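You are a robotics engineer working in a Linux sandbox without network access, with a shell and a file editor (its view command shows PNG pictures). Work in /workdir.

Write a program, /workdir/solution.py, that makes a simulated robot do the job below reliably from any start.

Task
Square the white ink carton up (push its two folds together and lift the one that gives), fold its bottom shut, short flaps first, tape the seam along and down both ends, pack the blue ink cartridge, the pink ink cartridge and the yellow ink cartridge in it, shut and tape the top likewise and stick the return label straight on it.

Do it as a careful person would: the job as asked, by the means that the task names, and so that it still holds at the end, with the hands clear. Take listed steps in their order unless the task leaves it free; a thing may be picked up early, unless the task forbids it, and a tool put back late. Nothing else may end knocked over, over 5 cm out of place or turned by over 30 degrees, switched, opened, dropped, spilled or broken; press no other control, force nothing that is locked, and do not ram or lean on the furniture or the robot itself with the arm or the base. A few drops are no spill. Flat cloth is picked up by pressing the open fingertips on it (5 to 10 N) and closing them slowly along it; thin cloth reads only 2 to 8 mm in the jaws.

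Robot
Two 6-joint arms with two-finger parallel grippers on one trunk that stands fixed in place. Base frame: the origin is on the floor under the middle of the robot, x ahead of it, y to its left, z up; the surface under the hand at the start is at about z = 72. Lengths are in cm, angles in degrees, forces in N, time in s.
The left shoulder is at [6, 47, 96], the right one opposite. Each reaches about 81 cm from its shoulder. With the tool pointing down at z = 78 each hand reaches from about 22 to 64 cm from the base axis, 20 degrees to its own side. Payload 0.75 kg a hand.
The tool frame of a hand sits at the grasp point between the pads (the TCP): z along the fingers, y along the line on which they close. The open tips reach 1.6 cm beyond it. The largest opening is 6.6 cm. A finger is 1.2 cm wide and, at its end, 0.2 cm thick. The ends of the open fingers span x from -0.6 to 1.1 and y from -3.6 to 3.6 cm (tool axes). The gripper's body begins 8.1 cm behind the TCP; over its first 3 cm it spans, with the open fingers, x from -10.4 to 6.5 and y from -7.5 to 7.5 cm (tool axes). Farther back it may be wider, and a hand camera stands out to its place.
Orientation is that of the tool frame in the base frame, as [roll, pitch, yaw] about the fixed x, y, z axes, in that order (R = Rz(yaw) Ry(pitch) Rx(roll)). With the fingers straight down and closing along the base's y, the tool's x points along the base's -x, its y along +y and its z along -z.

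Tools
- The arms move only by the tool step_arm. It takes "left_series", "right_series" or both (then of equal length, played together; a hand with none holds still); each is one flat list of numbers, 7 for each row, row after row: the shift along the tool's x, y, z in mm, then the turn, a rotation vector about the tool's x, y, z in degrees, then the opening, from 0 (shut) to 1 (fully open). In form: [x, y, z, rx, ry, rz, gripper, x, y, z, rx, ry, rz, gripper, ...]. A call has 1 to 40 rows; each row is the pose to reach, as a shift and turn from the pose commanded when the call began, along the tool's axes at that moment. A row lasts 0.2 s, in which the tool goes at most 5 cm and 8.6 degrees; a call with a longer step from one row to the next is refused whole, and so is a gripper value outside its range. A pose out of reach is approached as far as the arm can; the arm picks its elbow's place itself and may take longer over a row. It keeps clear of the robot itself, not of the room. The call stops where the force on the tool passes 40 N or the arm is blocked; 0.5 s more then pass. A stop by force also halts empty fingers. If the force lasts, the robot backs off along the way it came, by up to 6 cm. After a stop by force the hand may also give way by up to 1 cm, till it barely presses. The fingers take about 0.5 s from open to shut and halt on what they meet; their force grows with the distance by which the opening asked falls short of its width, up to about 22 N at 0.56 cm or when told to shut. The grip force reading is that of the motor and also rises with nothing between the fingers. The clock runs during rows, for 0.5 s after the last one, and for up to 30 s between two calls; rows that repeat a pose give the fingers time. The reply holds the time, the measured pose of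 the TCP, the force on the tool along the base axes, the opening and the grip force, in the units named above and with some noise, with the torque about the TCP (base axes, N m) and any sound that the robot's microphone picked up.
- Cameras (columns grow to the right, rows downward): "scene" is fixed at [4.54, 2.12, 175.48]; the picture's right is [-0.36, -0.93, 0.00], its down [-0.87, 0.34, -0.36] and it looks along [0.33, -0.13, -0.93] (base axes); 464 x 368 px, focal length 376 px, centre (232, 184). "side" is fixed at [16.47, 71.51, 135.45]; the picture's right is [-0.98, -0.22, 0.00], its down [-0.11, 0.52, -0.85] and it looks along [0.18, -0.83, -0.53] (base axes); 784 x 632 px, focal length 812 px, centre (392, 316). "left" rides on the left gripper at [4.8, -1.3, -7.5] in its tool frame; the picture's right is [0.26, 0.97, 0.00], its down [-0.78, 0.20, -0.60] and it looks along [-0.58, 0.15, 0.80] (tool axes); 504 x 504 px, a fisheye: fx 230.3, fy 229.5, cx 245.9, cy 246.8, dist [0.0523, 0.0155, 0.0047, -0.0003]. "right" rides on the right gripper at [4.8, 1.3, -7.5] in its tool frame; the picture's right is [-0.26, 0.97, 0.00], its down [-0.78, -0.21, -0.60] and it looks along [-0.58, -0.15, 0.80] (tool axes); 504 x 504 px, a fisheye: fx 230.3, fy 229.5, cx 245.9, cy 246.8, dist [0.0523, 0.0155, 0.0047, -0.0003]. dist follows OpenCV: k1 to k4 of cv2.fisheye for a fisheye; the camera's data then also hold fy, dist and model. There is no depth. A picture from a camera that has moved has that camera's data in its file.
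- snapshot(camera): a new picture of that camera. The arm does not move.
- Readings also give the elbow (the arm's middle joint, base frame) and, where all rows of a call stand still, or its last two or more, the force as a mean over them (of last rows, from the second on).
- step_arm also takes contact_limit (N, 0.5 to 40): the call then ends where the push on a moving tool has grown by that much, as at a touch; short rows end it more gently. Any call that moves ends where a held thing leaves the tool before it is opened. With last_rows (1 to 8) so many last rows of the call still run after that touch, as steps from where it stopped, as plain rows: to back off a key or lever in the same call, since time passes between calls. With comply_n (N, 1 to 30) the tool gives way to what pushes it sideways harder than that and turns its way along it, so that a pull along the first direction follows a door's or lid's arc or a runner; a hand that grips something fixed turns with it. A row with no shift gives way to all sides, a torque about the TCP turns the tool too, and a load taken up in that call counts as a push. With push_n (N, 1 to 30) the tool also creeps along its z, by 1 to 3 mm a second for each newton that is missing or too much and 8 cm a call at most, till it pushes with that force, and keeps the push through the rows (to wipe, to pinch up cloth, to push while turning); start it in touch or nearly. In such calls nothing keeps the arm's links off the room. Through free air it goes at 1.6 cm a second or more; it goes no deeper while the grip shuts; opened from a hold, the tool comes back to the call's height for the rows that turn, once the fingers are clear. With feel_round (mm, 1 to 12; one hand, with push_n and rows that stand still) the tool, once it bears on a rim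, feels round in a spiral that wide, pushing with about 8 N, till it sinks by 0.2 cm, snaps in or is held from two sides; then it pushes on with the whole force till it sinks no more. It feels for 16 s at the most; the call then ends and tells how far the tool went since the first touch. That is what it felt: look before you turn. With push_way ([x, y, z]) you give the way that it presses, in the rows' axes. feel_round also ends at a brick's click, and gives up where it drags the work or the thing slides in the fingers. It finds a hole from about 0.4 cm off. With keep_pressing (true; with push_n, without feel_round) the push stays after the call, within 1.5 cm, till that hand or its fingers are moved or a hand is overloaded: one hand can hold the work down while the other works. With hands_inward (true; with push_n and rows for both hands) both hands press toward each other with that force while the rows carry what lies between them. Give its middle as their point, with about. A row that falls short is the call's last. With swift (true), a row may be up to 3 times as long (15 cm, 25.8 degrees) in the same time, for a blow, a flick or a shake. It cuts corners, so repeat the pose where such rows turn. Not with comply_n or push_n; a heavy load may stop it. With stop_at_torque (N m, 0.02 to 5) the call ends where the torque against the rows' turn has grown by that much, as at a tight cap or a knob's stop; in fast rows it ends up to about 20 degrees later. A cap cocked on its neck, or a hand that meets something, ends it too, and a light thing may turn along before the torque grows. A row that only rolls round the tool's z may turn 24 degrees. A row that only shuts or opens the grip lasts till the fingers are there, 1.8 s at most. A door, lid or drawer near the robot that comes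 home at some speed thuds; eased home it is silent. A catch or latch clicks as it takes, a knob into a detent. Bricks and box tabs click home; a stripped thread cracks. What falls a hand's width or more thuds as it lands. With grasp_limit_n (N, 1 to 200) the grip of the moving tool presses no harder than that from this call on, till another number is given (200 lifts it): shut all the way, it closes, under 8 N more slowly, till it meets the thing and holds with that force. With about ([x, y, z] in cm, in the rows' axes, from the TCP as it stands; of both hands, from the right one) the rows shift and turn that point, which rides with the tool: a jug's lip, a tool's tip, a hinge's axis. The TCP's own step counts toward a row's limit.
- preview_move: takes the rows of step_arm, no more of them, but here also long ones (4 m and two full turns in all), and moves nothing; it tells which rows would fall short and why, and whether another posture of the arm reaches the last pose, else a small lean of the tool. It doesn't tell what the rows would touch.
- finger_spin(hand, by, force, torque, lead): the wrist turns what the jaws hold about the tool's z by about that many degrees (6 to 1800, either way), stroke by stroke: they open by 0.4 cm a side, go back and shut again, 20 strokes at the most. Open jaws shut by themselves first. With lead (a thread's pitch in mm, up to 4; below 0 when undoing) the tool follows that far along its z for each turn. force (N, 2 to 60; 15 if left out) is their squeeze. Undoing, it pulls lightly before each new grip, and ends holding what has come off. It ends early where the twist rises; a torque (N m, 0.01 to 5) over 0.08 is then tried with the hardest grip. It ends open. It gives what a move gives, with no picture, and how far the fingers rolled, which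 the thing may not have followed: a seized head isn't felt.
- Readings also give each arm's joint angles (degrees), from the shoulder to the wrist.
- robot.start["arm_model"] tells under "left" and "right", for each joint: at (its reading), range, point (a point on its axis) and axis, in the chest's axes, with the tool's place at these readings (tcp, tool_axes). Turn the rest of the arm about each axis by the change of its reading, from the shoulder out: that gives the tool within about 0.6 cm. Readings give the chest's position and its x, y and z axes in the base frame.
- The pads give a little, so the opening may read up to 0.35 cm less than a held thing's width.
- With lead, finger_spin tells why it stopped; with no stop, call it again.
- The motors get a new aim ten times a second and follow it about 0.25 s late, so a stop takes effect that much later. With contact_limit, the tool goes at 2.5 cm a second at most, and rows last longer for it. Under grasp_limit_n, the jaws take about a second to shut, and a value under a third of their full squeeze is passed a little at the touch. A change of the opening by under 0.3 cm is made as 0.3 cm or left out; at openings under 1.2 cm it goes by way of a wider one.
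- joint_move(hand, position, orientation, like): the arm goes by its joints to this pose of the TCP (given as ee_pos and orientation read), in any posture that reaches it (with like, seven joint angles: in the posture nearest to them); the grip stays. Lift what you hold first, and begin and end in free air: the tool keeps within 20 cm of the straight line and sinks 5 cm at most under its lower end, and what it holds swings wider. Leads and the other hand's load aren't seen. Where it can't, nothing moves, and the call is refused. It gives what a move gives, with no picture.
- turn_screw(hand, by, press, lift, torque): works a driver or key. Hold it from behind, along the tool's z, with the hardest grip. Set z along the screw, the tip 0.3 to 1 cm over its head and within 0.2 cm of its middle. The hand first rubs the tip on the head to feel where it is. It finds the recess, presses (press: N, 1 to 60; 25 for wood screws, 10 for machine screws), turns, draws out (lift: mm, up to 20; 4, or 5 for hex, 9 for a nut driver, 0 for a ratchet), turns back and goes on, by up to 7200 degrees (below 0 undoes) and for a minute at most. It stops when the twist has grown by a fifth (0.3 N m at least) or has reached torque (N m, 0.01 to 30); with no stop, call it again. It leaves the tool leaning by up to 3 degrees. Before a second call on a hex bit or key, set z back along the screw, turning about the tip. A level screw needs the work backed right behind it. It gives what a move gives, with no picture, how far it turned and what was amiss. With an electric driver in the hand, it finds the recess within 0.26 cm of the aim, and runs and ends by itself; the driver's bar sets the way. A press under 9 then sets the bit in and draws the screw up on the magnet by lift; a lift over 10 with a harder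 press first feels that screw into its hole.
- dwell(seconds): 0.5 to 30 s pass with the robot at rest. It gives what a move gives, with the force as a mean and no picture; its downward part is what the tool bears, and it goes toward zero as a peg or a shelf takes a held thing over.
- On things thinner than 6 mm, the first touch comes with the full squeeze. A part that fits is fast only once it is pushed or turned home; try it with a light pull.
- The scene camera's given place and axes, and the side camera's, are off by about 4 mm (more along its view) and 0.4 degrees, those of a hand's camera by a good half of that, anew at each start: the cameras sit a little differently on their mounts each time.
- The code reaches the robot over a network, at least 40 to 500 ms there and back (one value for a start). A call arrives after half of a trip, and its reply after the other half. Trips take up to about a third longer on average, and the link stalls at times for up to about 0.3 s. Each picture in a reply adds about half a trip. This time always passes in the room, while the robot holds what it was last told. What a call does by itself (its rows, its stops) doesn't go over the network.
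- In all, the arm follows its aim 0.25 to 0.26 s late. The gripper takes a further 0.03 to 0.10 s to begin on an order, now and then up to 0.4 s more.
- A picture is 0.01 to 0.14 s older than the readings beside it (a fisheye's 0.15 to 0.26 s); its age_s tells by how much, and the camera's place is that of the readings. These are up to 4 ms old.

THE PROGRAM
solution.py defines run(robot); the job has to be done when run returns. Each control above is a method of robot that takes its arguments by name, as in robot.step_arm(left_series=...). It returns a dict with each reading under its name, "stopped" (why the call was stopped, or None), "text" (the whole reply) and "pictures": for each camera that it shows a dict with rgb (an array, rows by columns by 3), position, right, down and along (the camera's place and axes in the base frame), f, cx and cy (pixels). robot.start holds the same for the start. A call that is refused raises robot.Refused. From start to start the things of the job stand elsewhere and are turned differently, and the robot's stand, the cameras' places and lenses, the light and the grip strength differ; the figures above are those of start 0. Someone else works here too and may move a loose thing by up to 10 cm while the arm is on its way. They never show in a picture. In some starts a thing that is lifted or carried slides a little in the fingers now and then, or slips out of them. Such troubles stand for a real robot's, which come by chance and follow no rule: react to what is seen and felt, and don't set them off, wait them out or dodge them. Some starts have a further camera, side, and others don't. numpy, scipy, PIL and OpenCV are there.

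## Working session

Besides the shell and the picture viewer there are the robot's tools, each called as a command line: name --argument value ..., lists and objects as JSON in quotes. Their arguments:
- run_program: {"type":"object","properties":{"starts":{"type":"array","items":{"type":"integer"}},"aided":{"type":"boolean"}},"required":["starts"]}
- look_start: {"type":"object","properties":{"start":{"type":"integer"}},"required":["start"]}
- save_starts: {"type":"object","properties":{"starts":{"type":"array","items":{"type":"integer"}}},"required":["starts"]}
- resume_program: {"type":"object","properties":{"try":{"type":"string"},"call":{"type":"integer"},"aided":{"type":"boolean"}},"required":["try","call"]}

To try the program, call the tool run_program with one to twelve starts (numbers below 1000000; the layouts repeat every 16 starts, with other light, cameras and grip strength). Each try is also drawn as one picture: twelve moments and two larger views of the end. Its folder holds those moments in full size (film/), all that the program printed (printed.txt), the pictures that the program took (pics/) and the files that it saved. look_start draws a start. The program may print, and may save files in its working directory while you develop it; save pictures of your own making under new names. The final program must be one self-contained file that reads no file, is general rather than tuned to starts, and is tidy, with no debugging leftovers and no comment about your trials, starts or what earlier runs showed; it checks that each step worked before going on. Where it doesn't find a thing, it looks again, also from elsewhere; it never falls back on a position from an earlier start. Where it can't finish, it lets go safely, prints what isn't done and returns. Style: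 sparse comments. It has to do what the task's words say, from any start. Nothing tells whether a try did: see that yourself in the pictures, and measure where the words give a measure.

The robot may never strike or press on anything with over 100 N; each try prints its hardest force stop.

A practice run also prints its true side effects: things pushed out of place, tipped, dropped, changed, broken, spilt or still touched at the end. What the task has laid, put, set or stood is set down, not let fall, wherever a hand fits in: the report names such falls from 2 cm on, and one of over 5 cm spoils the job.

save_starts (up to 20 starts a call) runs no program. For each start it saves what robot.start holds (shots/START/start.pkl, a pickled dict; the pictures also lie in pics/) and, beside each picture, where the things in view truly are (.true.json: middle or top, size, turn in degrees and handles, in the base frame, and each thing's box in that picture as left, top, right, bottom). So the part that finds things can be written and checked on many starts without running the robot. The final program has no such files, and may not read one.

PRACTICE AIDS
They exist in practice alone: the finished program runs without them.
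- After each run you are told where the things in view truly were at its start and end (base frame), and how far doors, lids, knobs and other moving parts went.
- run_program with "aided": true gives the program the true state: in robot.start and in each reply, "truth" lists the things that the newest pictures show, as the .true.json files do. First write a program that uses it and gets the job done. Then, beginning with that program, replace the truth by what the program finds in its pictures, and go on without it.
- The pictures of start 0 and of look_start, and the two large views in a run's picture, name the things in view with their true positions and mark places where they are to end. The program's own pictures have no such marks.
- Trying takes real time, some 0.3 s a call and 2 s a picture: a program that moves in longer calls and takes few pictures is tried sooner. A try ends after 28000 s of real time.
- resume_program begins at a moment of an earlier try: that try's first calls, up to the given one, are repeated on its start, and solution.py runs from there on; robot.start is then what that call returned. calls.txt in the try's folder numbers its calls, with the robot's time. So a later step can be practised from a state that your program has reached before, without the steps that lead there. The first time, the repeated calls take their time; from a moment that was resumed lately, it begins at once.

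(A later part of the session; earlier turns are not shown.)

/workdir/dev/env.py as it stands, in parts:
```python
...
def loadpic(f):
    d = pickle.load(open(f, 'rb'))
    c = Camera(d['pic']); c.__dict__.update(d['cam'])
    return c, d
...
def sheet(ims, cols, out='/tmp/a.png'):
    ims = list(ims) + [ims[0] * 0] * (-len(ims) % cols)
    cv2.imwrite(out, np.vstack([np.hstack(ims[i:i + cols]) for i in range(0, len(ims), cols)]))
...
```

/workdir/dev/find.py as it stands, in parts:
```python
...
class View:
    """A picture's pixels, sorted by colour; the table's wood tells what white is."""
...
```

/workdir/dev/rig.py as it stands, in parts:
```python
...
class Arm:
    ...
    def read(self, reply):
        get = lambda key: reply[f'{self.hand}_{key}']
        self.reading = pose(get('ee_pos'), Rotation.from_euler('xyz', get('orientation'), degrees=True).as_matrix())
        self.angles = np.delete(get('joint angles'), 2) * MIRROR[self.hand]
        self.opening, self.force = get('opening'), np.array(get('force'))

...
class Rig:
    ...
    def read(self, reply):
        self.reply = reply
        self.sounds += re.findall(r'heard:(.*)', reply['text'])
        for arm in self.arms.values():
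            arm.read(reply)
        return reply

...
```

```bash
cd /workdir; cat dev/dbg.py dev/env.py dev/ed.py dev/explain.py dev/truth.py; cat dev/lib.py | head -175
```

```text
import pickle, builtins, os, time
T0 = time.time()
np.set_printoptions(precision=2, suppress=True, linewidth=200)
_out = open('out.txt', 'w')
def print(*a, **k):
    builtins.print(*a, **k, file=_out, flush=True)
_Rig = Rig
class Rig(_Rig):
    calls = -1
    ignore = ()
    has_side = False
    quiet = False
    last_truth = {}
    def read(self, r):
        self.calls += 1
        with open('replies.txt', 'a') as f: f.write('#%d\n' % self.calls + r['text'] + '\n\n')
        extra = [l[:170] for l in r['text'].split('\n') if l and not re.match(r'(left|right)_|chest|stops so far|time_s|(left|right) joints allow|picture|heard: (rip|snap)', l)]
        if extra and self.calls: print('  !!', self.calls, extra)
        return super().read(r)
    def plan(self, goals, speed, turn):
        rows = super().plan(goals, speed, turn)
        for h in goals:
            Q = np.array([r[h] for r in rows])
            if overrun(Q).any(): print('  !! limits', h, Q.min(0), Q.max(0))
            P = np.array([apply(chain(h, q)[0], hull(self.arms[h].grip)) for q in Q])
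            boxes = {'platform': (pose([-10, 0, 80]), np.array([25, 70, 3.5]))}
            c = clearance(P, boxes['platform'])
            if c.min() < 0.3: print('  !! near platform', h, '%.1f' % c.min())
        return rows
    def snap(self, cam, tag):
        r = self.robot.snapshot(camera=cam)
        p = r['pictures'][cam]
        self.calls += 1
        self.last_truth = r
        pickle.dump(dict(cam=self.placed(cam, p).__dict__, pic=p, at={h: a.at for h, a in self.arms.items()}, q={h: a.q for h, a in self.arms.items()}, truth=r.get('truth')), open(f'{tag}_{cam}.pkl', 'wb'))
        cv2.imwrite(f'{tag}_{cam}.png', p['rgb'][..., ::-1])
        return r
    def picture(self, cam):
        return self.placed(cam, self.snap(cam, 'p%03d' % (self.calls + 1))['pictures'][cam])
    def save(self, tag):
        more = {k: v for k, v in self.__dict__.items() if k not in ('robot', 'arms', 'left', 'right', 'reply', 'last_truth', 'things', 'home', 'doubted')}
        pack = lambda t: t and (type(t).__name__, {k: v for k, v in t.__dict__.items() if k != 'view'})
        pickle.dump(dict(arms={h: dict(a.__dict__) for h, a in self.arms.items()}, more=more, things={n: pack(t) for n, t in self.things.items()},
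                         home=pack(self.home), doubted=None), open(f'ck_{self.calls}.pkl', 'wb'))
        print('ck', tag, self.calls, 't', round(self.reply['time_s']), 'real', round(time.time() - T0))
    def load(self, path):
        d = pickle.load(open('/workdir/runs/' + path, 'rb'))
        for h, a in self.arms.items():
            for k in set(d['arms'][h]) - {'reading', 'angles', 'opening', 'force'}: setattr(a, k, d['arms'][h][k])
        self.__dict__.update(d['more'])
        def unpack(p):
            if p:
                t = object.__new__(globals()[p[0]]); t.__dict__.update(p[1]); return t
        self.things = {n: unpack(p) for n, p in d['things'].items()}
        self.home, self.doubted = unpack(d['home']), {}
        for t in self.things.values():
            if isinstance(t, Cartridge) and not hasattr(t, 'half'): t.__init__(t.colour, CARTRIDGE, *t.numbers)
        return self
SHORT = {'left wall': 'LW', 'right wall': 'RW', 'back wall': 'BW', 'left bottom flap': 'lb', 'right bottom flap': 'rb', 'front bottom flap': 'fb', 'back bottom flap': 'bb', 'left top flap': 'lt', 'right top flap': 'rt', 'front top flap': 'ft', 'back top flap': 'bt'}
def state(r):
    s = ''
    for t in sorted(r.get('truth') or [], key=lambda t: t['name']):
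        n = t['name'].replace('white ink carton', '').strip()
        if n in SHORT and round(t['now']) and n not in ('back wall', 'right wall'): s += ' %s=%d' % (SHORT[n], round(t['now']))
        elif n == '': s += ' C=%s/%d/%d' % (t['centre'], t['yaw'], t['tilt'])
    return s
def rep(rig, tag, cam=None, hands=HANDS, frame=np.eye(4)):
    r = rig.reply
    for c in (cam or '').split(): r = rig.snap(c, tag)
    f = lambda v, n=1: ','.join('%.*f' % (n, x) for x in v)
    print(tag, *['%s %s lag %s F %s |' % (h[0], f(apply(inverse(frame), rig.arms[h].tip)), f(rig.arms[h].lag @ frame[:3, :3]), f(rig.arms[h].force, 0)) for h in hands], state(r))
def thing(r, name):
    for t in r['truth']:
        if t['name'] == name: return t
def gun_in_tool(rig, r):
    t = thing(r, 'blue tape gun')
    c, h = apply(inverse(rig.right.at), [t['centre'], t['handles'][0]])
    side = np.sign(c[1] - h[1])
    d = c - h
    u = unit([d[0], 0, d[2]])
    v = side * Y
    R = np.column_stack([u, v, np.cross(u, v)])
    a = math.degrees(math.atan2(d @ v, d @ u) - math.atan2(1.75, 9.35))
    R = R @ rot(Z, a)
    return pose(c - R @ [-13.75, 5.1, 0], R)
def trace(rig, tag, cam='scene'):
    if rig.quiet: cam = ''
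    cam = ' '.join(c for c in cam.split() if c != 'side' or rig.has_side)
    rep(rig, '%03d%s' % (rig.calls, tag.replace(' ', '')), cam)
def report(rig, what, thing, guess, how):
    if thing is None: return print('  !!', what, guess.name, 'not seen %.2f' % rig.fitted)
    print(what, 'q%.2f' % thing.quality, compare(rig.last_truth.get('truth'), thing), '| off', ','.join('%.1f' % v for v in thing.numbers[:3] - guess.numbers[:3]), how or '')
def run_steps(rig, first=0, last=99):
    if not first: rig.has_side = 'side' in rig.robot.start['pictures']
    for k, (name, step, rounds) in enumerate(STEPS):
        if first <= k <= last:
            print('####', k, name)
            rig.step = k
            try: persist(rig, step, rounds)
            except Failed as why: return print('FAILED', why)
            rig.save('after %d' % k)
def seam_report(seam, goal, push):
    rig = seam.rig
    G = inverse(seam.frame) @ rig.right.at @ seam.hold
    f = lambda v, n=1: ','.join('%.*f' % (n, x) for x in v)
    print(' %d %s p%s at %s ang %.0f,%.0f,%.0f' % (rig.calls, f(goal), f(push[::2], 0), f(seam.at), math.degrees(math.atan2(-G[0, 0], -G[2, 0])), math.degrees(math.asin(G[1, 0])), math.degrees(math.asin(G[1, 1]))),
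          'lag', f(seam.lag), 'fit', f(rig.fitted[[0, 2, 3]], 0), f(rig.fitted[4:6]), '%.2f' % rig.fitted[6], 'o%.2f F' % rig.right.opening, f(rig.right.force @ seam.frame[:3, :3], 0), *''.join(rig.sounds).replace(',', '').split())
def peek(rig):
    """Pictures of both end walls."""
    carton = rig.things['carton']
    for hand in HANDS:
        F = carton.frame @ FACING[hand]
        def stages(d, az, tilt, roll):
            R = toward(az, tilt, roll)
            return {hand: [F @ tip_pose([11 + d, 0, 9], R)]}
        look = lambda d, az, tilt, roll: 5 * (1 - toward(az, tilt, roll) @ [-0.58, 0, 0.8] @ unit([-d, 0, -18]))
        option, cost = choose(rig, itertools.product((9, 12), range(0, 360, 30), (0, 20, 40), range(0, 360, 30)), stages, rig.room(), 1, dislike=look)
        rig.swing(**stages(*option), grip={hand: 1})
        rig.snap(hand, '%03dpeek' % rig.calls)
        rig.swing(**PARKED)
import sys, glob, pickle, json, os, time
os.chdir('/workdir')
for _f in ('lib', 'rig', 'calib', 'see', 'find', 'things', 'explain'):
    if os.path.exists(f'dev/{_f}.py'): exec(open(f'dev/{_f}.py').read())
np.set_printoptions(precision=2, suppress=True, linewidth=200)
def loadpic(f):
    d = pickle.load(open(f, 'rb'))
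    c = Camera(d['pic']); c.__dict__.update(d['cam'])
    return c, d
def thing(d, name):
    return next((t for t in d['truth'] or [] if t['name'] == name), None)
def true_hold(d):
    t = thing(d, 'blue tape gun')
    if not t: return None
    c, h = apply(inverse(d['at']['right']), [t['centre'], t['handles'][0]])
    v = np.sign(c[1] - h[1]) * Y
    d = c - h
    u = unit([d[0], 0, d[2]])
    R = np.column_stack([u, v, np.cross(u, v)])
    R = R @ rot(Z, math.degrees(math.atan2(d @ v, d @ u) - math.atan2(1.75, 9.35)))
    return pose(c - R @ [-14.15, 5.05, 0], R)
def ring(c, r, w, n=24):
    return np.array([[c[0] + r * cos(a), c[1] + r * sin(a), w] for a in np.linspace(0, 360, n, endpoint=False)])
def dots(im, cam, P, col=(0, 0, 255), s=1):
    for p in cam.project(P): cv2.circle(im, (int((p[0] + .5) * s * 8 - 4), int((p[1] + .5) * s * 8 - 4)), 8, col, -1, cv2.LINE_AA, 3)
def edges(box, n=20):
    F, h = box
    P = []
    for a in range(3):
        for s in itertools.product((-1, 1), repeat=2):
            for t in np.linspace(-1, 1, n): P.append(np.insert(np.array(s, float), a, t) * h)
    return apply(F, P)
def sheet(ims, cols, out='/tmp/a.png'):
    ims = list(ims) + [ims[0] * 0] * (-len(ims) % cols)
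    cv2.imwrite(out, np.vstack([np.hstack(ims[i:i + cols]) for i in range(0, len(ims), cols)]))
class Fake:
    def __init__(s, q):
        s.arms = {h: Arm(h) for h in HANDS}
        for h, a in s.arms.items(): a.angles = np.array(q[h]); a.aim = a.angles
        s.things = {}; s.held = None
def shot(n):
    st = pickle.load(open(f'shots/{n}/start.pkl', 'rb'))
    T = {}
    for f in glob.glob(f'shots/{n}/pics/000_*.true.json'):
        for t in json.load(open(f))['things']: T[t['name']] = t
    return Camera(st['pictures']['scene']), dict(truth=list(T.values()), q={h: np.delete(st[h + '_joint angles'], 2) * MIRROR[h] for h in HANDS})
def outlines(im, cam, solids, col=(0, 0, 255), s=1):
    for p in solids: cv2.polylines(im, [cv2.convexHull(np.int32(((cam.project(p) + .5) * s - .5) * 8))], True, col, 1, cv2.LINE_AA, 3)
exec(open('dev/job.py').read()); exec(open('dev/truth.py').read())
def offline(path, q=None):
    d = pickle.load(open('/workdir/runs/' + path, 'rb'))
    rig = object.__new__(Rig)
    rig.arms = {h: Arm(h) for h in HANDS}; rig.left, rig.right = rig.arms.values()
    for h, a in rig.arms.items(): a.adrift = False; a.__dict__.update(d['arms'][h])
    rig.__dict__.update(d['more'])
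    def unpack(p):
        if p:
            t = object.__new__(globals()[p[0]]); t.__dict__.update(p[1]); return t
    rig.things = {n: unpack(p) for n, p in d['things'].items()}
    rig.home, rig.doubted = unpack(d['home']), {}
    for t in rig.things.values():
        if isinstance(t, Cartridge) and not hasattr(t, 'half'): t.__init__(t.colour, CARTRIDGE, *t.numbers)
    return rig
class Stop(Exception): pass
def dry(rig, step, *a):
    """Runs a step's planning only."""
    def stop(*a, **k): raise Stop
    rig.swing = stop
    try: step(rig, *a)
    except Stop: pass
def perfect(rig, hold=None):
    """Lets the arms follow at once and the looks agree, for planning whole steps."""
    def follow(rows, hold=2, grip=None, ease=False, push=None, options=None):
        for h, q in rows[-1].items():
            a = rig.arms[h]
            Q = np.array([r[h] for r in rows])
            if overrun(Q).any(): print('  !! limits', h, Q.min(0), Q.max(0))
            a.aim, a.angles = q, q - a.offset
            a.reading = chain(h, a.angles)[0]
            a.grip = (grip or {}).get(h, a.grip)
        rig.rows += len(rows) + 2 * hold
        return True
    def cross(arm, q):
        print('  cross', arm.hand); follow([{arm.hand: q}])
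    def press(arm, goal, way, force, still):
        follow([{arm.hand: solve_joints(arm.hand, goal, arm.q)}])
    rig.press = press
    rig.follow, rig.cross, rig.wait, rig.save, rig.rows = follow, cross, lambda s: None, lambda t: None, 0
    g = globals()
    g['confirm'] = g['trace'] = g['check_hold'] = g['seam_report'] = lambda *a, **k: None
    follow([dict(PARKED)])
    return rig
def edit(p, *pairs):
    s=open(p).read()
    for a,b in pairs:
        if isinstance(a,tuple):
            i=s.index(a[0]); j=s.index(a[1],i); s=s[:i]+b+s[j:]
        else:
            assert s.count(a)==1,(p,a,s.count(a)); s=s.replace(a,b)
    open(p,'w').write(s)

def explain(rig, make, option, least, made, boxes, skin):
    line = '  choose %s %s %.1f' % (make.__qualname__.split('.')[0], np.round(option, 1), least)
    if least > globals().get('LOUD', 2.5):
        names = {str(b[0]): n for n, b in [*[(n, t.box()) for n, t in rig.things.items()], ('platform', FURNITURE[0]), ('table', FURNITURE[1]), ('chest', FURNITURE[2])]}
        for hand, P in made.items():
            P = np.array(P)
            cost, q = strain(hand, P, rig.arms[hand].aim)
            Q, spare = postures(hand, P)
            Q = min(Q, key=lambda Q: np.abs(Q[0] - q).sum())
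            line += ' | %s strain %.1f' % (hand[0], cost)
            if cost > 1.2: line += ' q %s..%s spare %.1f' % (Q.min(0).round(), Q.max(0).round(), spare.min())
            for k, box in enumerate(boxes):
                c = clearance(skin @ P[:, :3, :3].swapaxes(-1, -2) + P[:, None, :3, 3], box)
                if c.min() < (0.6 if least > 2.5 else 1.5): line += ' %s@%d %.1f' % (names.get(str(box[0]), k), c.argmin(), c.min())
    print(line)

def true_numbers(truth, thing):
    T = {t['name']: t for t in truth or []}
    c = {n.replace('white ink carton', '').strip(): t for n, t in T.items() if 'carton' in n}
    if isinstance(thing, Cartridge):
        t = T.get(thing.colour + ' ink cartridge')
        return t and [*t['centre'][:2], thing.numbers[2] + wrap(t['yaw'] - thing.numbers[2], 180)]
    if isinstance(thing, Gun):
        t = T.get('blue tape gun')
        return t and [*(placed(*t['centre'], t['yaw']) @ pose([14.15, -5.05, 0]))[:2, 3], thing.numbers[2] + wrap(t['yaw'] - thing.numbers[2])]
    if isinstance(thing, Label):
        t = T.get('return label')
        return t and [*t['centre'][:2], wrap(t['yaw'] + 90)]
    if isinstance(thing, Flat) and 'left wall' in c:
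        th, yaw = c['left wall']['now'], heading(-np.array(c['left wall']['axis']))
        return [*(np.array(c['left wall']['centre']) - rot(Z, yaw) @ [0, 11 - 7.5 * cos(th), 0])[:2], yaw, th]
    if isinstance(thing, Carton) and '' in c:
        t = c['']
        th = next((c[k]['now'] for k in ('left wall', 'right wall') if k in c), None) or (180 - c['back wall']['now'] if 'back wall' in c else 90)
        sign = 1 if thing.way == 'down' else -1
        mid = np.array([*t['centre'][:2], 0]) - 7.68 * rot(Z, t['yaw'] + 180) @ [cos(th), sign * sin(th), 0]
        x = [*mid[:2], thing.yaw + wrap(t['yaw'] - thing.yaw, 180), th if sign > 0 else 180 - th]
        for key in thing.bent:
            flaps = [f for n, f in c.items() if ('bottom' if sign > 0 else 'top') + ' flap' in n and np.linalg.norm(np.array(f['pivot']) - thing.hinge(*key)[:3, 3]) < 4]
            x.append(flaps[0]['now'] if flaps else math.nan)
        return x
def compare(truth, thing):
    x = true_numbers(truth, thing)
    f = lambda v: ','.join('%.1f' % a if k < 4 else '%.0f' % a for k, a in enumerate(v))
    return '%s %s' % (thing.name[:6], f(thing.numbers)) + (' err ' + f(thing.numbers - x) if x else '')
import collections
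import contextlib
import itertools
import math
import re

import cv2
import numpy as np
from scipy.optimize import least_squares
from scipy.spatial.transform import Rotation

HANDS = ('left', 'right')
X, Y, Z = np.eye(3)
TABLE = 72.
TIP = np.array([0.35, 0, 1.6])


def unit(v):
    v = np.asarray(v, float)
    return v / np.linalg.norm(v)


def from_rotvec(v):
    return cv2.Rodrigues(np.radians(np.asarray(v, float)))[0]


def rot(axis, degrees):
    return from_rotvec(unit(axis) * degrees)


def rotvec(R):
    return Rotation.from_matrix(R).as_rotvec(degrees=True)


def pose(p=(0, 0, 0), R=np.eye(3)):
    T = np.eye(4)
    T[:3, :3], T[:3, 3] = R, p
    return T


def nudge(x):
    return pose(x[:3], from_rotvec(x[3:6]))


def inverse(T):
    return pose(-T[:3, :3].T @ T[:3, 3], T[:3, :3].T)


def apply(T, points):
    return np.asarray(points, float) @ T[:3, :3].T + T[:3, 3]


def shifted(T, d):
    return pose(T[:3, 3] + d, T[:3, :3])


def aim(z, x):
    """Tool axes with the fingers along z and the tool's x as near to x as can be."""
    z = unit(z)
    x = unit(np.asarray(x, float) - z * np.dot(x, z))
    return np.column_stack([x, np.cross(z, x), z])


def blend(A, B, s):
    turn = rotvec(A[:3, :3].T @ B[:3, :3])
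    return pose(A[:3, 3] + s * (B[:3, 3] - A[:3, 3]), A[:3, :3] @ from_rotvec(s * turn))


def gap(A, B):
    alike = ((A[:3, :3] * B[:3, :3]).sum() - 1) / 2
    return np.linalg.norm(A[:3, 3] - B[:3, 3]), math.degrees(math.acos(min(1, max(-1, alike))))


def sin(degrees):
    return math.sin(math.radians(degrees))


def cos(degrees):
    return math.cos(math.radians(degrees))


def heading(v):
    return math.degrees(math.atan2(v[1], v[0]))


def placed(x, y, z, yaw):
    return pose([x, y, z], rot(Z, yaw))


def wrap(degrees, period=360):
    return (degrees + period / 2) % period - period / 2


UPPER, FORE, HAND, CRANK = 30.59, 30.0, 19.97, 11.23
LIMITS = np.array([[-175, 175], [-104, 70], [2, 178], [-175, 175], [-105, 126], [-175, 175]], float)
TOOL_AT_ZERO = np.array([[0, 0, 1], [0, 1, 0], [-1, 0, 0]], float)
SHOULDER = {'left': np.array([6., 47, 96]), 'right': np.array([6., -47, 96])}
MIRROR = {'left': np.array([-1, 1, 1, -1, 1, -1]), 'right': np.ones(6)}


def chain(hand, q):
    """The tool's pose, and each joint's point and axis."""
    R0 = rot(Z, q[0])
    s = SHOULDER[hand]
    elbow = s + R0 @ rot(Y, q[1] + CRANK) @ Z * UPPER
    R2 = R0 @ rot(Y, q[1] + q[2] - 90)
    wrist = elbow + R2 @ X * FORE
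    R3 = R2 @ rot(X, q[3])
    R5 = R3 @ rot(Y, q[4]) @ rot(X, q[5])
    points = np.array([s, s, elbow, wrist, wrist, wrist])
    axes = np.array([Z, R0 @ Y, R0 @ Y, R2 @ X, R3 @ Y, R5 @ X])
    return pose(wrist + R5 @ X * HAND, R5 @ TOOL_AT_ZERO), points, axes


def postures(hand, T):
    """Joint angles for poses, with the wrist bent either way, and the reach to spare in cm."""
    w = T[..., :3, 3] - HAND * T[..., :3, 2] - SHOULDER[hand]
    waist, d = np.arctan2(w[..., 1], w[..., 0]), np.linalg.norm(w, axis=-1)
    rise, spare = np.arcsin(w[..., 2] / d), UPPER + FORE - d
    corner = lambda a, b: np.arccos(np.clip((a * a + d * d - b * b) / (2 * a * d), -1, 1))
    shoulder = math.pi / 2 - rise - corner(UPPER, FORE) - math.radians(CRANK)
    slope = corner(FORE, UPPER) - rise
    fore = Rotation.from_euler('ZY', np.column_stack([waist.ravel(), slope.ravel()])).as_matrix()
    M = fore.reshape(*d.shape, 3, 3).swapaxes(-1, -2) @ T[..., :3, :3] @ TOOL_AT_ZERO.T
    q = np.degrees(np.stack([waist, shoulder, slope + math.pi / 2 - shoulder, np.arctan2(M[..., 1, 0], -M[..., 2, 0]),
                             np.arccos(np.clip(M[..., 0, 0], -1, 1)), np.arctan2(M[..., 0, 1], M[..., 0, 2])], -1))
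    return np.stack([q, wrap(q * [1, 1, 1, 1, -1, 1] + [0, 0, 0, 180, 0, 180])]), spare


def solve_joints(hand, T, near):
    return min(near + wrap(postures(hand, T)[0] - near), key=lambda q: np.abs(q - near).sum())


class Camera:
    def __init__(self, picture):
        self.rgb = picture.get('rgb')
        axes = np.column_stack([picture['right'], picture['down'], picture['along']])
        self.T = pose(picture['position'], Rotation.from_matrix(axes).as_matrix())
        self.focal = np.array([picture['f'], picture.get('fy', picture['f'])])
        self.centre = np.array([picture['cx'], picture['cy']])
        self.dist = np.array(picture['dist']) if picture.get('model') == 'fisheye' else None

    def bent(self, angle):
        return angle * (1 + sum(k * angle**(2 * i + 2) for i, k in enumerate(self.dist)))

    def project(self, points):
        p = apply(inverse(self.T), points)
        if self.dist is None:
            return p[..., :2] / p[..., 2:] * self.focal + self.centre
        r = np.maximum(np.linalg.norm(p[..., :2], axis=-1, keepdims=True), 1e-9)
        return p[..., :2] / r * self.bent(np.arctan2(r, p[..., 2:])) * self.focal + self.centre

    def rays(self, pixels):
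        u = (np.asarray(pixels, float) - self.centre) / self.focal
        r = np.maximum(np.linalg.norm(u, axis=-1, keepdims=True), 1e-9)
        if self.dist is None:
            angle = np.arctan(r)
        else:
            table = np.linspace(0, 1.7, 400)
            angle = np.interp(r, self.bent(table), table)
        return np.concatenate([u / r * np.sin(angle), np.cos(angle)], -1) @ self.T[:3, :3].T

    def on_plane(self, pixels, point, normal=Z):
        d = self.rays(pixels)
        o = self.T[:3, 3]
        return o + d * (np.dot(np.asarray(point) - o, normal) / (d @ normal))[..., None]

    def sample(self, points, image=None):
        uv = self.project(points).astype(np.float32)
        return cv2.remap(self.rgb if image is None else image, uv[..., 0], uv[..., 1], cv2.INTER_LINEAR)
```

```bash
cd /workdir; cat dev/see.py dev/calib.py; nproc; df -h /workdir | tail -1
```

```text
def ramp(values, low, high):
    return np.clip((values - low) / (high - low), 0, 1).astype(np.float32)


def corners(box):
    frame, half = box
    return apply(frame, half * list(itertools.product((-1, 1), repeat=3)))


def disc(x, y, radius, *heights):
    return np.array([[x + radius * cos(a), y + radius * sin(a), z] for a in range(0, 360, 12) for z in heights])


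def outline(camera, solids):
    """Points on the joint outline of convex solids, and points just ahead of them, as weights on all their corners."""
    points, total = np.vstack(solids), sum(map(len, solids))
    view = apply(inverse(camera.T), points)
    flat, pixels = (1000 * view[:, :2] / view[:, 2:]).astype(np.float32), camera.project(points)
    firsts = np.cumsum([0, *map(len, solids)])
    hulls = [first + cv2.convexHull(flat[first:last], returnPoints=False).ravel() for first, last in zip(firsts, firsts[1:])]
    here, ahead = [], []
    for rim in hulls:
        for i, j in zip(rim, np.roll(rim, -1)):
            count = round(np.linalg.norm(pixels[i] - pixels[j]) / 2.5)
            a, b = np.eye(1, total, i)[0], np.eye(1, total, j)[0]
            for t in (np.arange(count) + 0.5) / max(count, 1):
                p = (a + t * (b - a)) @ view
                if all(other is rim or cv2.pointPolygonTest(flat[other], tuple(1000 * p[:2] / p[2]), True) < -1 for other in hulls):
                    here.append(a + t * (b - a))
                    ahead.append(a + (t + 0.01) * (b - a))
    return np.array(here), np.array(ahead)


def fit_outline(camera, likeness, solids, start, spread, searches=(6, 3, 2, 2)):
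    """Adjusts the numbers that place some solids till these cover what is bright; gives also the share of outline found."""
    x = start = np.asarray(start, float)
    for search in searches:
        here, ahead = outline(camera, solids(x))
        seen = lambda weights, x: camera.project(weights @ np.vstack(solids(x)))
        pixels = seen(here, x)
        normals = (seen(ahead, x) - pixels) @ [[0, -1], [1, 0]]
        normals /= np.linalg.norm(normals, axis=1, keepdims=True)
        steps = np.arange(-search - 1.5, search + 1.6, 0.25)
        across = (pixels[:, None] + steps[:, None] * normals[:, None]).astype(np.float32)
        profiles = cv2.remap(likeness, across[..., 0], across[..., 1], cv2.INTER_LINEAR, borderValue=math.nan)
        drops = np.nan_to_num(sum(profiles[:, k:k - 12] - profiles[:, 12 - k:len(steps) - k] for k in range(5)) / 5)
        best = (drops * (1 - 0.25 * (steps[6:-6] / search)**2)).argmax(1)
        weights = ramp(drops.max(1), 0.15, 0.5)
        targets = pixels + steps[6 + best, None] * normals
        errors = lambda x: ((seen(here, x) - targets) * normals).sum(1)
        x = least_squares(lambda x: np.r_[weights * errors(x), *[(x - start) / spread / 3] * 9], x, loss='cauchy', f_scale=search / 4, x_scale=spread, max_nfev=12).x
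    return x, np.mean(weights * (np.abs(errors(x)) < 1.2))


def coolness(camera):
    """High for blue, zero for grey and low for wood and tape; unknown outside a fisheye's circle."""
    r, g, b = cv2.split(blur(camera.rgb.astype(np.float32), 0.7))
    ratio = (b - r) / (b + r + 15)
    if camera.dist is not None:
        ratio[np.hypot(*(np.indices(r.shape) - camera.centre[::-1, None, None])) > camera.bent(1.09) * camera.focal[1]] = math.nan
    return ratio


def rounded(box, radius):
    frame, half = box
    return np.vstack([corners((frame, half - radius * (1 - unit(way)))) for way in itertools.product((0, 1), repeat=3) if any(way)])


ROLLER = 1.2
GUN_BLUE = [rounded(span([-29.4, 2.16, -1.4], [-16.35, 4.3, 1.5]), 0.4), disc(-10.54, 5.95, 3.67, 2.52)]


def see_held_gun(rig, *droops):
    """The gun's frame, which lies in its roller, in the tool's, and its droop; the handle turns, slides and twists between the pads."""
    camera, tool = rig.picture('right'), rig.right.at
    hold = lambda x: pose([0.35, x[1], 0.5], rot(Y, -x[0]) @ rot(Z, x[2]) @ rot(X, x[3] + 180)) @ pose([x[4], -3.25, x[5]])
    solids, likeness = lambda x: [apply(tool @ hold(x), part) for part in GUN_BLUE], coolness(camera)
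    x, share = max((fit_outline(camera, likeness, solids, [droop, 0, 0, 0, 18.8, 1.5], [10, 0.2, 4, 3, 0.5, 0.5], (40, 25, 12, 6, 3, 2))
                    for droop in droops), key=lambda fit: fit[1])
    rig.fitted = np.r_[x, share]  #D
    return hold(x), x[0]


PARKED = {'left': np.array([12., -30, 112, 0, 85, 0]), 'right': np.array([-12., -30, 112, 0, 85, 0])}
SURVEY = [(-7, -15, 128, 0, 55, -100), (0, -5, 125, 45, 55, -90), (15, 5, 118, 55, 50, -20), (28, 2, 118, 30, 35, 40),
          (36, 22, 71, 0, 92, 115), (42, 8, 100, 0, 55, 10), (48, 4, 118, -50, 50, 70), (22, -15, 128, -35, 60, 125)]
GRAIN_SCALE = 6
GRAIN_GRID = np.dstack(np.meshgrid(np.arange(16, 92, 1 / GRAIN_SCALE), np.arange(-76, 76, 1 / GRAIN_SCALE), TABLE, indexing='ij'))
FINGER_CORNERS = np.array([[0.9, -3.3, 1.6], [0.9, 3.3, 1.6]])


def blur(image, sigma):
    return cv2.GaussianBlur(image, (0, 0), sigma)


def is_wood(rgb):
    hue, saturation, value = cv2.split(cv2.cvtColor(rgb, cv2.COLOR_RGB2HSV))
    return (hue > 11) & (hue < 33) & (saturation > 75) & (value > 50)


def grain(camera):
    """The table's grain as seen from straight above, and where it is seen."""
    image = camera.sample(GRAIN_GRID)
    mask = cv2.morphologyEx(is_wood(image).astype(np.uint8), cv2.MORPH_CLOSE, np.ones((3, 3)))
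    mask = cv2.erode(mask, np.ones((7, 7))).astype(np.float32)
    rays = camera.T[:3, 3] - GRAIN_GRID
    mask *= rays[..., 2] / (rays**2).sum(2) * camera.focal[0] > 2
    smooth = lambda a, sigma: blur(a * mask, sigma) / (blur(mask, sigma) + 1e-3)
    shade = np.log(image[..., :2].astype(np.float32).sum(2) + 20)
    bands = smooth(shade, 1) - smooth(shade, 6)
    return bands / np.sqrt(smooth(bands**2, 12) + 1e-5) * mask, mask


def match_grain(view, chart, half, search):
    """Places in a view, the same places in the chart, and weights that are low along the grain."""
    found = []
    padded = np.pad(chart[0], search)
    for i in range(half, view[0].shape[0] - half, 20):
        for j in range(half, view[0].shape[1] - half, 20):
            patch = np.s_[i - half:i + half + 1, j - half:j + half + 1]
            if view[1][patch].mean() < 0.6 or chart[1][patch].mean() < 0.5:
                continue
            region = padded[i - half:i + half + 1 + 2 * search, j - half:j + half + 1 + 2 * search]
            scores = cv2.matchTemplate(region, view[0][patch], cv2.TM_CCORR_NORMED)
            _, top, _, (v, u) = cv2.minMaxLoc(scores)
            if top < 0.35 or min(u, v) == 0 or max(u, v) == 2 * search:
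                continue
            n = scores[u - 1:u + 2, v - 1:v + 2]
            cross = (n[0, 0] + n[2, 2] - n[0, 2] - n[2, 0]) / 4
            curvature = -np.array([[n[0, 1] + n[2, 1] - 2 * top, cross], [cross, n[1, 0] + n[1, 2] - 2 * top]])
            sharp, axes = np.linalg.eigh(curvature)
            if sharp[0] > 1e-6:
                d = np.linalg.solve(curvature, [(n[2, 1] - n[0, 1]) / 2, (n[1, 2] - n[1, 0]) / 2]).clip(-1, 1)
                d = np.append(d + [u - search, v - search], 0) / GRAIN_SCALE
                found.append((GRAIN_GRID[i, j], GRAIN_GRID[i, j] + d, (axes * (sharp / sharp[1])**0.75) @ axes.T * top))
    return [np.array(column) for column in zip(*found)]


def finger_corners(views):
    """The pixels of the open fingers' corners: they are what stays dark in all views."""
    bright = np.max([view.rgb.max(2) for view in views], 0).astype(np.float32)
    found = []
    for corner in FINGER_CORNERS:
        u, v = views[0].project(apply(views[0].T @ inverse(views[0].in_hand), corner)).round().astype(int)
        window = cv2.resize(bright[v - 25:v + 25, u - 25:u + 25], None, fx=4, fy=4)
        rows, columns = np.nonzero(window < np.percentile(window, [8, 60]).mean())
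        k = np.argmax(-np.sign(corner[1]) * columns - 1.5 * rows)
        found.append((np.array([columns[k], rows[k]]) + 0.5) / 4 - 0.5 + [u - 25, v - 25])
    return np.array(found)


def fit_arms(scene, views):
    """Joint offsets, camera mounts and the scene camera's error that make all views of the grain agree."""
    scale = np.r_[[0.4] * 6, np.tile(np.r_[[1] * 3, [3] * 3, [0.25] * 6], 2)]
    corners = {hand: finger_corners([view for view in views if view.name == hand]) for hand in HANDS}
    given = scene.T

    def place(u):
        x = u * scale
        arms = {hand: (p[:6], nudge(p[6:])) for hand, p in zip(HANDS, x[6:].reshape(2, 12))}
        scene.T = given @ nudge(x)
        for view in views:
            view.tool = chain(view.name, view.angles + arms[view.name][0])[0]
            view.T = view.tool @ arms[view.name][1] @ view.in_hand
        return arms

    def residuals(u):
        place(u)
        errors = [np.einsum('nij,nj->ni', weights, (view.on_plane(seen, Z * TABLE) - scene.on_plane(charted, Z * TABLE))[:, :2]).ravel() / spread
                  for view, seen, charted, weights in pairs]
        for hand in HANDS:
            view = next(view for view in views if view.name == hand)
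            errors += [(view.project(apply(view.tool, FINGER_CORNERS)) - corners[hand]).ravel() / 3] * 12
        return np.concatenate(errors + [u / 2] * 4)

    u = np.zeros(len(scale))
    for half, search, spread in ((30, 40, 1.), (30, 18, 0.4), (22, 7, 0.25), (20, 3, 0.2)):
        chart, pairs = grain(scene), []
        for view in views:
            found = match_grain(grain(view), chart, half, search)
            if found:
                pairs.append((view, view.project(found[0]), scene.project(found[1]), found[2]))
        u = least_squares(residuals, u, loss='cauchy', max_nfev=15).x
        arms = place(u)
    counts = {hand: sum(len(p[1]) for p in pairs if p[0].name == hand) for hand in HANDS}
    good = min(counts.values()) > 100 and np.median(np.abs(residuals(u))) * spread < 0.05
    print(counts, np.median(np.abs(residuals(u))) * spread, (u * scale)[:6], '\n', (u * scale)[6:].reshape(2, 12))
    place(u)
    return good, arms, inverse(given) @ scene.T


def calibrate(rig):
    rig.go(**PARKED, grip={'left': 1, 'right': 1}, speed=4, hold=1)
    scene, views = rig.picture('scene'), []
    for angles in SURVEY:
        rig.go(**{hand: angles * MIRROR[hand] for hand in HANDS}, speed=4, hold=1)
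        views += [rig.picture(hand) for hand in HANDS]
    good, arms, rig.scene_fix = fit_arms(scene, views)
    for hand, arm in rig.arms.items():
        arm.offset, arm.mount = arms[hand]
        arm.aim = arm.aim + arm.offset
    return good
2
/dev/vda        252G   15G   67G  19% /
```

View /workdir/start0/pics/000_side.png

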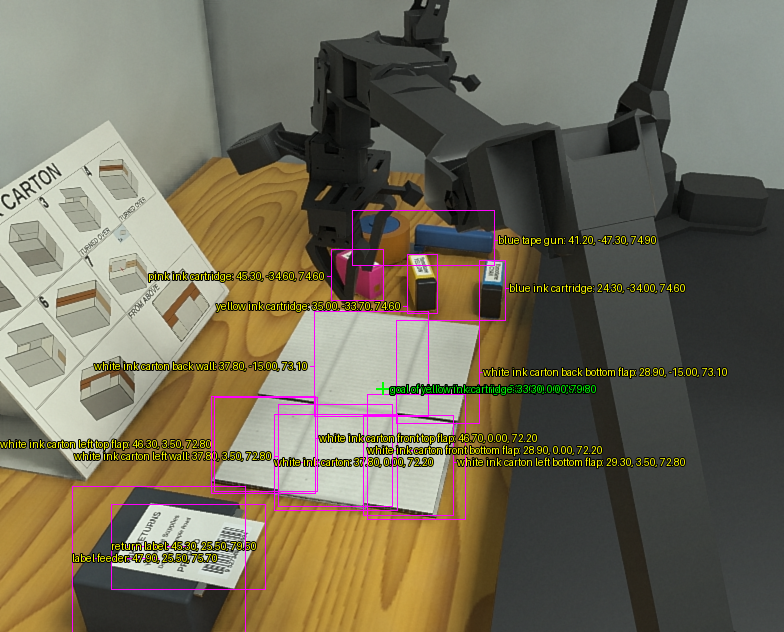

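```bash
cd /workdir; grep -E '^survey' runs/08[3-6]_start*/out.txt | grep -E 'leafl|carton' | sed -E 's/runs.//; s/.out.txt:survey//; s/\| off.*//' | awk '{k=$1; a[k]=a[k] " | " $2 " " $3 " " $4} END {for (k in a) print k a[k]}' | sort | head -50; ls shots | tr '\n' ' '
```

```text
085_start0 | q0.87 leafle 64.2,-7.6,-0.1 | q0.95 carton 37.8,-0.1,0.2,-1.8
085_start1 | q0.91 leafle 72.6,-15.2,12.9 | q0.95 carton 40.5,3.9,1.9,1.9
085_start10 | q0.89 leafle 69.9,-5.1,1.6 | q0.95 carton 40.3,8.8,6.4,3.5
085_start12 | q0.89 leafle 64.6,-7.9,-0.4 | q0.95 carton 38.1,-0.2,-0.5,5.7
085_start13 | q0.89 leafle 64.3,-7.1,0.4 | q0.95 carton 37.9,0.2,0.7,2.4
085_start2 | q0.91 leafle 69.6,-8.0,-0.2 | q0.95 carton 43.0,-0.3,-0.4,10.5
085_start3 | q0.86 leafle 69.2,-8.1,-0.4 | q0.95 carton 47.5,3.1,-13.0,3.6
085_start4 | q0.89 leafle 64.4,-7.1,1.0 | q0.96 carton 37.7,0.1,0.6,7.7
085_start5 | q0.89 leafle 64.4,-7.7,-0.3 | q0.95 carton 37.8,-0.1,-0.3,5.4
085_start6 | q0.87 leafle 64.8,-7.2,-3.3 | q0.95 carton 38.1,-0.3,0.2,2.4
085_start7 | q0.91 leafle 64.0,-17.7,-5.7 | q0.94 carton 43.6,-1.5,-0.7,1.5
085_start9 | q0.90 leafle 70.8,-4.6,-2.4 | q0.95 carton 45.4,0.6,-20.0,6.2
086_start0 | q0.87 leafle 64.3,-7.6,-0.2 | q0.95 carton 37.9,-0.1,0.1,2.0
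086_start17 | q0.93 leafle 73.1,-15.1,13.1 | q0.95 carton 40.7,3.9,1.7,-0.2
086_start19 | q0.91 leafle 68.9,-8.2,-0.5 | q0.96 carton 47.3,3.1,-13.3,9.8
086_start20 | q0.89 leafle 64.5,-7.2,0.8 | q0.96 carton 37.8,0.1,0.4,7.1
086_start21 | q0.90 leafle 64.5,-7.7,-0.0 | q0.95 carton 37.8,-0.1,-0.2,6.5
086_start23 | q0.94 leafle 64.0,-17.5,-5.2 | q0.95 carton 43.5,-1.3,-1.0,5.2
086_start24 | q0.91 leafle 67.2,-9.6,-7.2 | q0.96 carton 48.6,1.1,-22.4,5.6
086_start25 | q0.88 leafle 70.9,-4.2,-3.7 | q0.95 carton 45.5,0.5,-19.6,2.1
086_start26 | q0.94 leafle 70.4,-5.0,1.1 | q0.96 carton 40.6,8.7,6.2,9.3
086_start27 | q0.91 leafle 73.9,-7.9,0.2 | q0.96 carton 47.6,-0.4,-0.3,7.7
086_start30 | q0.71 leafle 50.9,-17.4,58.8 | q0.87 carton 80.0,8.0,22.4,9.9
086_start31 | q0.91 leafle 69.4,-11.0,6.8 | q0.95 carton 44.5,-1.5,18.6,5.8
0 1 10 11 12 13 14 15 2 3 4 5 6 7 8 9 
```

```bash
cd /workdir; ls runs/086_start30/*.pkl | head -30 | tr '\n' ' '; head -30 runs/086_start30/out.txt | cut -c1-220; grep -nE 'not found|survey' runs/086_start19/out.txt | cut -c1-200
```

```text
runs/086_start30/039drawn_scene.pkl runs/086_start30/049drawn_scene.pkl runs/086_start30/ck_101.pkl runs/086_start30/ck_32.pkl runs/086_start30/ck_42.pkl runs/086_start30/ck_52.pkl runs/086_start30/ck_59.pkl runs/086_start30/ck_66.pkl runs/086_start30/ck_73.pkl runs/086_start30/ck_80.pkl runs/086_start30/ck_87.pkl runs/086_start30/ck_94.pkl runs/086_start30/p002_scene.pkl runs/086_start30/p004_left.pkl runs/086_start30/p005_right.pkl runs/086_start30/p007_left.pkl runs/086_start30/p008_right.pkl runs/086_start30/p010_left.pkl runs/086_start30/p011_right.pkl runs/086_start30/p013_left.pkl runs/086_start30/p014_right.pkl runs/086_start30/p016_left.pkl runs/086_start30/p017_right.pkl runs/086_start30/p019_left.pkl runs/086_start30/p020_right.pkl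 runs/086_start30/p022_left.pkl runs/086_start30/p023_right.pkl runs/086_start30/p025_left.pkl runs/086_start30/p026_right.pkl runs/086_start30/p028_scene.pkl #### 0 find the things
{'left': 148, 'right': 524} 0.02019047394007142 [-0.5  -0.03  0.41  0.    0.67 -0.37] 
 [[ 0.6  -0.36 -0.06 -1.82 -1.39  0.4  -0.09 -0.03 -0.13  0.06 -0.13  0.  ]
 [-1.23 -0.38  0.24  3.7  -1.92 -2.52  0.4   0.04 -0.05 -0.09 -0.13  0.04]]
survey q0.71 leafle 50.9,-17.4,58.8 | off -44.1,-17.4,58.8 
survey q0.87 carton 80.0,8.0,22.4,9.9 | off 35.0,8.0,22.4 
survey q1.04 label 45.8,25.5,-2.5 err 0.5,0.0,-2.5 | off -4.2,-4.5,-2.5 
survey q0.82 gun 56.2,-52.2,-0.8 err 1.0,0.6,1.2 | off -3.8,-12.2,-0.8 
survey q1.00 blue c 25.3,-34.1,2.3 err 1.0,-0.1,-0.7 | off -19.7,-9.1,2.3 
survey q0.77 pink c 32.0,-34.0,-1.7 err 1.0,-0.0,0.3 | off -13.0,-9.0,-1.7 
  !! not found yellow cartridge scene False -0.004845186
  !! not found yellow cartridge scene True 0.32355332
find q0.80 yellow 41.5,-32.1,-48.6 err 0.8,-0.1,45.4 | off -3.5,-7.1,-48.6 
survey q0.80 yellow 41.5,-32.1,-48.6 err 0.8,-0.1,45.4 | off -3.5,-7.1,-48.6 
ck after 0 32 t 58 real 144
#### 1 square the carton up
find q0.87 carton 80.0,8.0,22.4,11.6 | off -0.0,-0.0,-0.0 
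  choose squeeze [20 90] 78.4 | r strain 78.0 q [ 16.  69.  11.  22.  71. -14.]..[26. 81. 11. 30. 83. -3.] spare -20.7
  choose squeeze [-20  47  90] 36.1 | l strain 33.0 q [-45.  78.  11.  38.  53.  27.]..[-43.  86.  11.  41.  61.  33.] spare -5.5 leaflet@0 -0.0 9@4 0.3
  choose draw [280  14 180] 51.9 | l strain 51.2 q [ -34.   38.   11.  -15.   44. -144.]..[ -22.   81.   80.   -8.   84. -124.] spare -12.1
  choose draw [20 14  0] 87.2 | r strain 86.2 q [ 21.  33.  11.  -7.  36. -22.]..[37. 80. 87.  5. 82. 22.] spare -23.5 leaflet@3 0.5
  !! limits left [ -22.11  -30.     11.23   -8.13   83.84 -144.42] [ 12.    73.53 112.     0.    85.     0.  ]
  !! limits right [-12.   -30.    11.23   0.    81.78 -21.13] [ 21.39  73.92 112.     5.02  85.     0.  ]
  !! 35 ['right hand out of reach, approached as far as the arm can: row 19 (row 19: joint 2 at its end (1 is at the shoulder); short by 1.2 cm and 1.0 degrees)']
confirm q0.87 carton 80.0,8.0,23.1,12.2 err 33.7,3.2,26.5,10.2 | off -0.0,-0.0,0.7 scene
  !! limits left [ -22.11   66.14   11.23   -8.72   76.8  -143.39] [ -20.9    80.63   19.54   -8.3    84.61 -137.8 ]
  !! limits right [ 19.27  67.22  11.23   4.69  75.66 -21.68] [ 21.39  80.06  17.04   5.13  83.33 -19.8 ]
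  !! 37 ['left hand out of reach, approached as far as the arm can: row 5 (row 5: joint 2 at its end (1 is at the shoulder); short by 1.2 cm and 1.0 degrees)']
  !! limits left [ -22.11   75.47   11.23   -8.43   76.8  -143.39] [ -21.52   80.63   11.23   -8.3    81.02 -140.68]
  !! limits right [ 20.41  75.47  11.23   4.83  75.66 -21.68] [ 21.39  80.06  11.23   5.13  79.52 -20.47]
5:survey q0.91 leafle 68.9,-8.2,-0.5 | off -26.1,-8.2,-0.5 
6:survey q0.96 carton 47.3,3.1,-13.3,9.8 | off 2.3,3.1,-13.3 
7:survey q1.02 label 50.5,25.0,-2.4 err 0.2,-0.5,-2.4 | off 0.5,-5.0,-2.4 
8:survey q0.79 gun 59.8,-53.4,357.4 err -0.4,-0.5,-0.6 | off -0.2,-13.4,357.4 
9:  !! not found blue cartridge scene False 0.0
10:  !! not found blue cartridge scene True 0.23927134
11:  !! not found blue cartridge left False 0.0
12:  !! not found blue cartridge left True 0.0
13:  !! not found blue cartridge right False 0.0
15:survey q0.79 blue c 28.3,-33.5,19.8 err -1.0,0.5,16.8 | off -16.7,-8.5,19.8 
16:survey q0.68 pink c 35.9,-34.7,0.8 err -0.1,-0.7,2.8 | off -9.1,-9.7,0.8 
17:survey q0.90 yellow 44.6,-33.0,105.3 err -0.6,-0.4,-0.7 | off -0.4,-8.0,105.3 
199:  !! not found pink cartridge scene False 0.076563776
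200:  !! not found pink cartridge scene True 0.36822814
201:  !! not found pink cartridge left False 0.0
202:  !! not found pink cartridge left True 0.0
```

```bash
cd /workdir; cat > /tmp/v1.py <<'E'
exec(open('/workdir/dev/env.py').read())
ims=[]
for s in (30,19):
    c,d=loadpic(f'runs/086_start{s}/p028_scene.pkl')
    v=View(c)
    im=cv2.resize(c.rgb[...,::-1],None,fx=2,fy=2,interpolation=cv2.INTER_CUBIC)
    t=np.dstack([v.tints['blue'],v.tints['yellow'],v.tints['pink']])*0.7+0.3*v.pale[...,None]
    ims+=[im,cv2.resize(np.uint8(t*255),None,fx=2,fy=2)]
sheet(ims,2)
E
python3 /tmp/v1.py; ls runs/*/p028_scene.pkl | wc -l
```

```text
52
```

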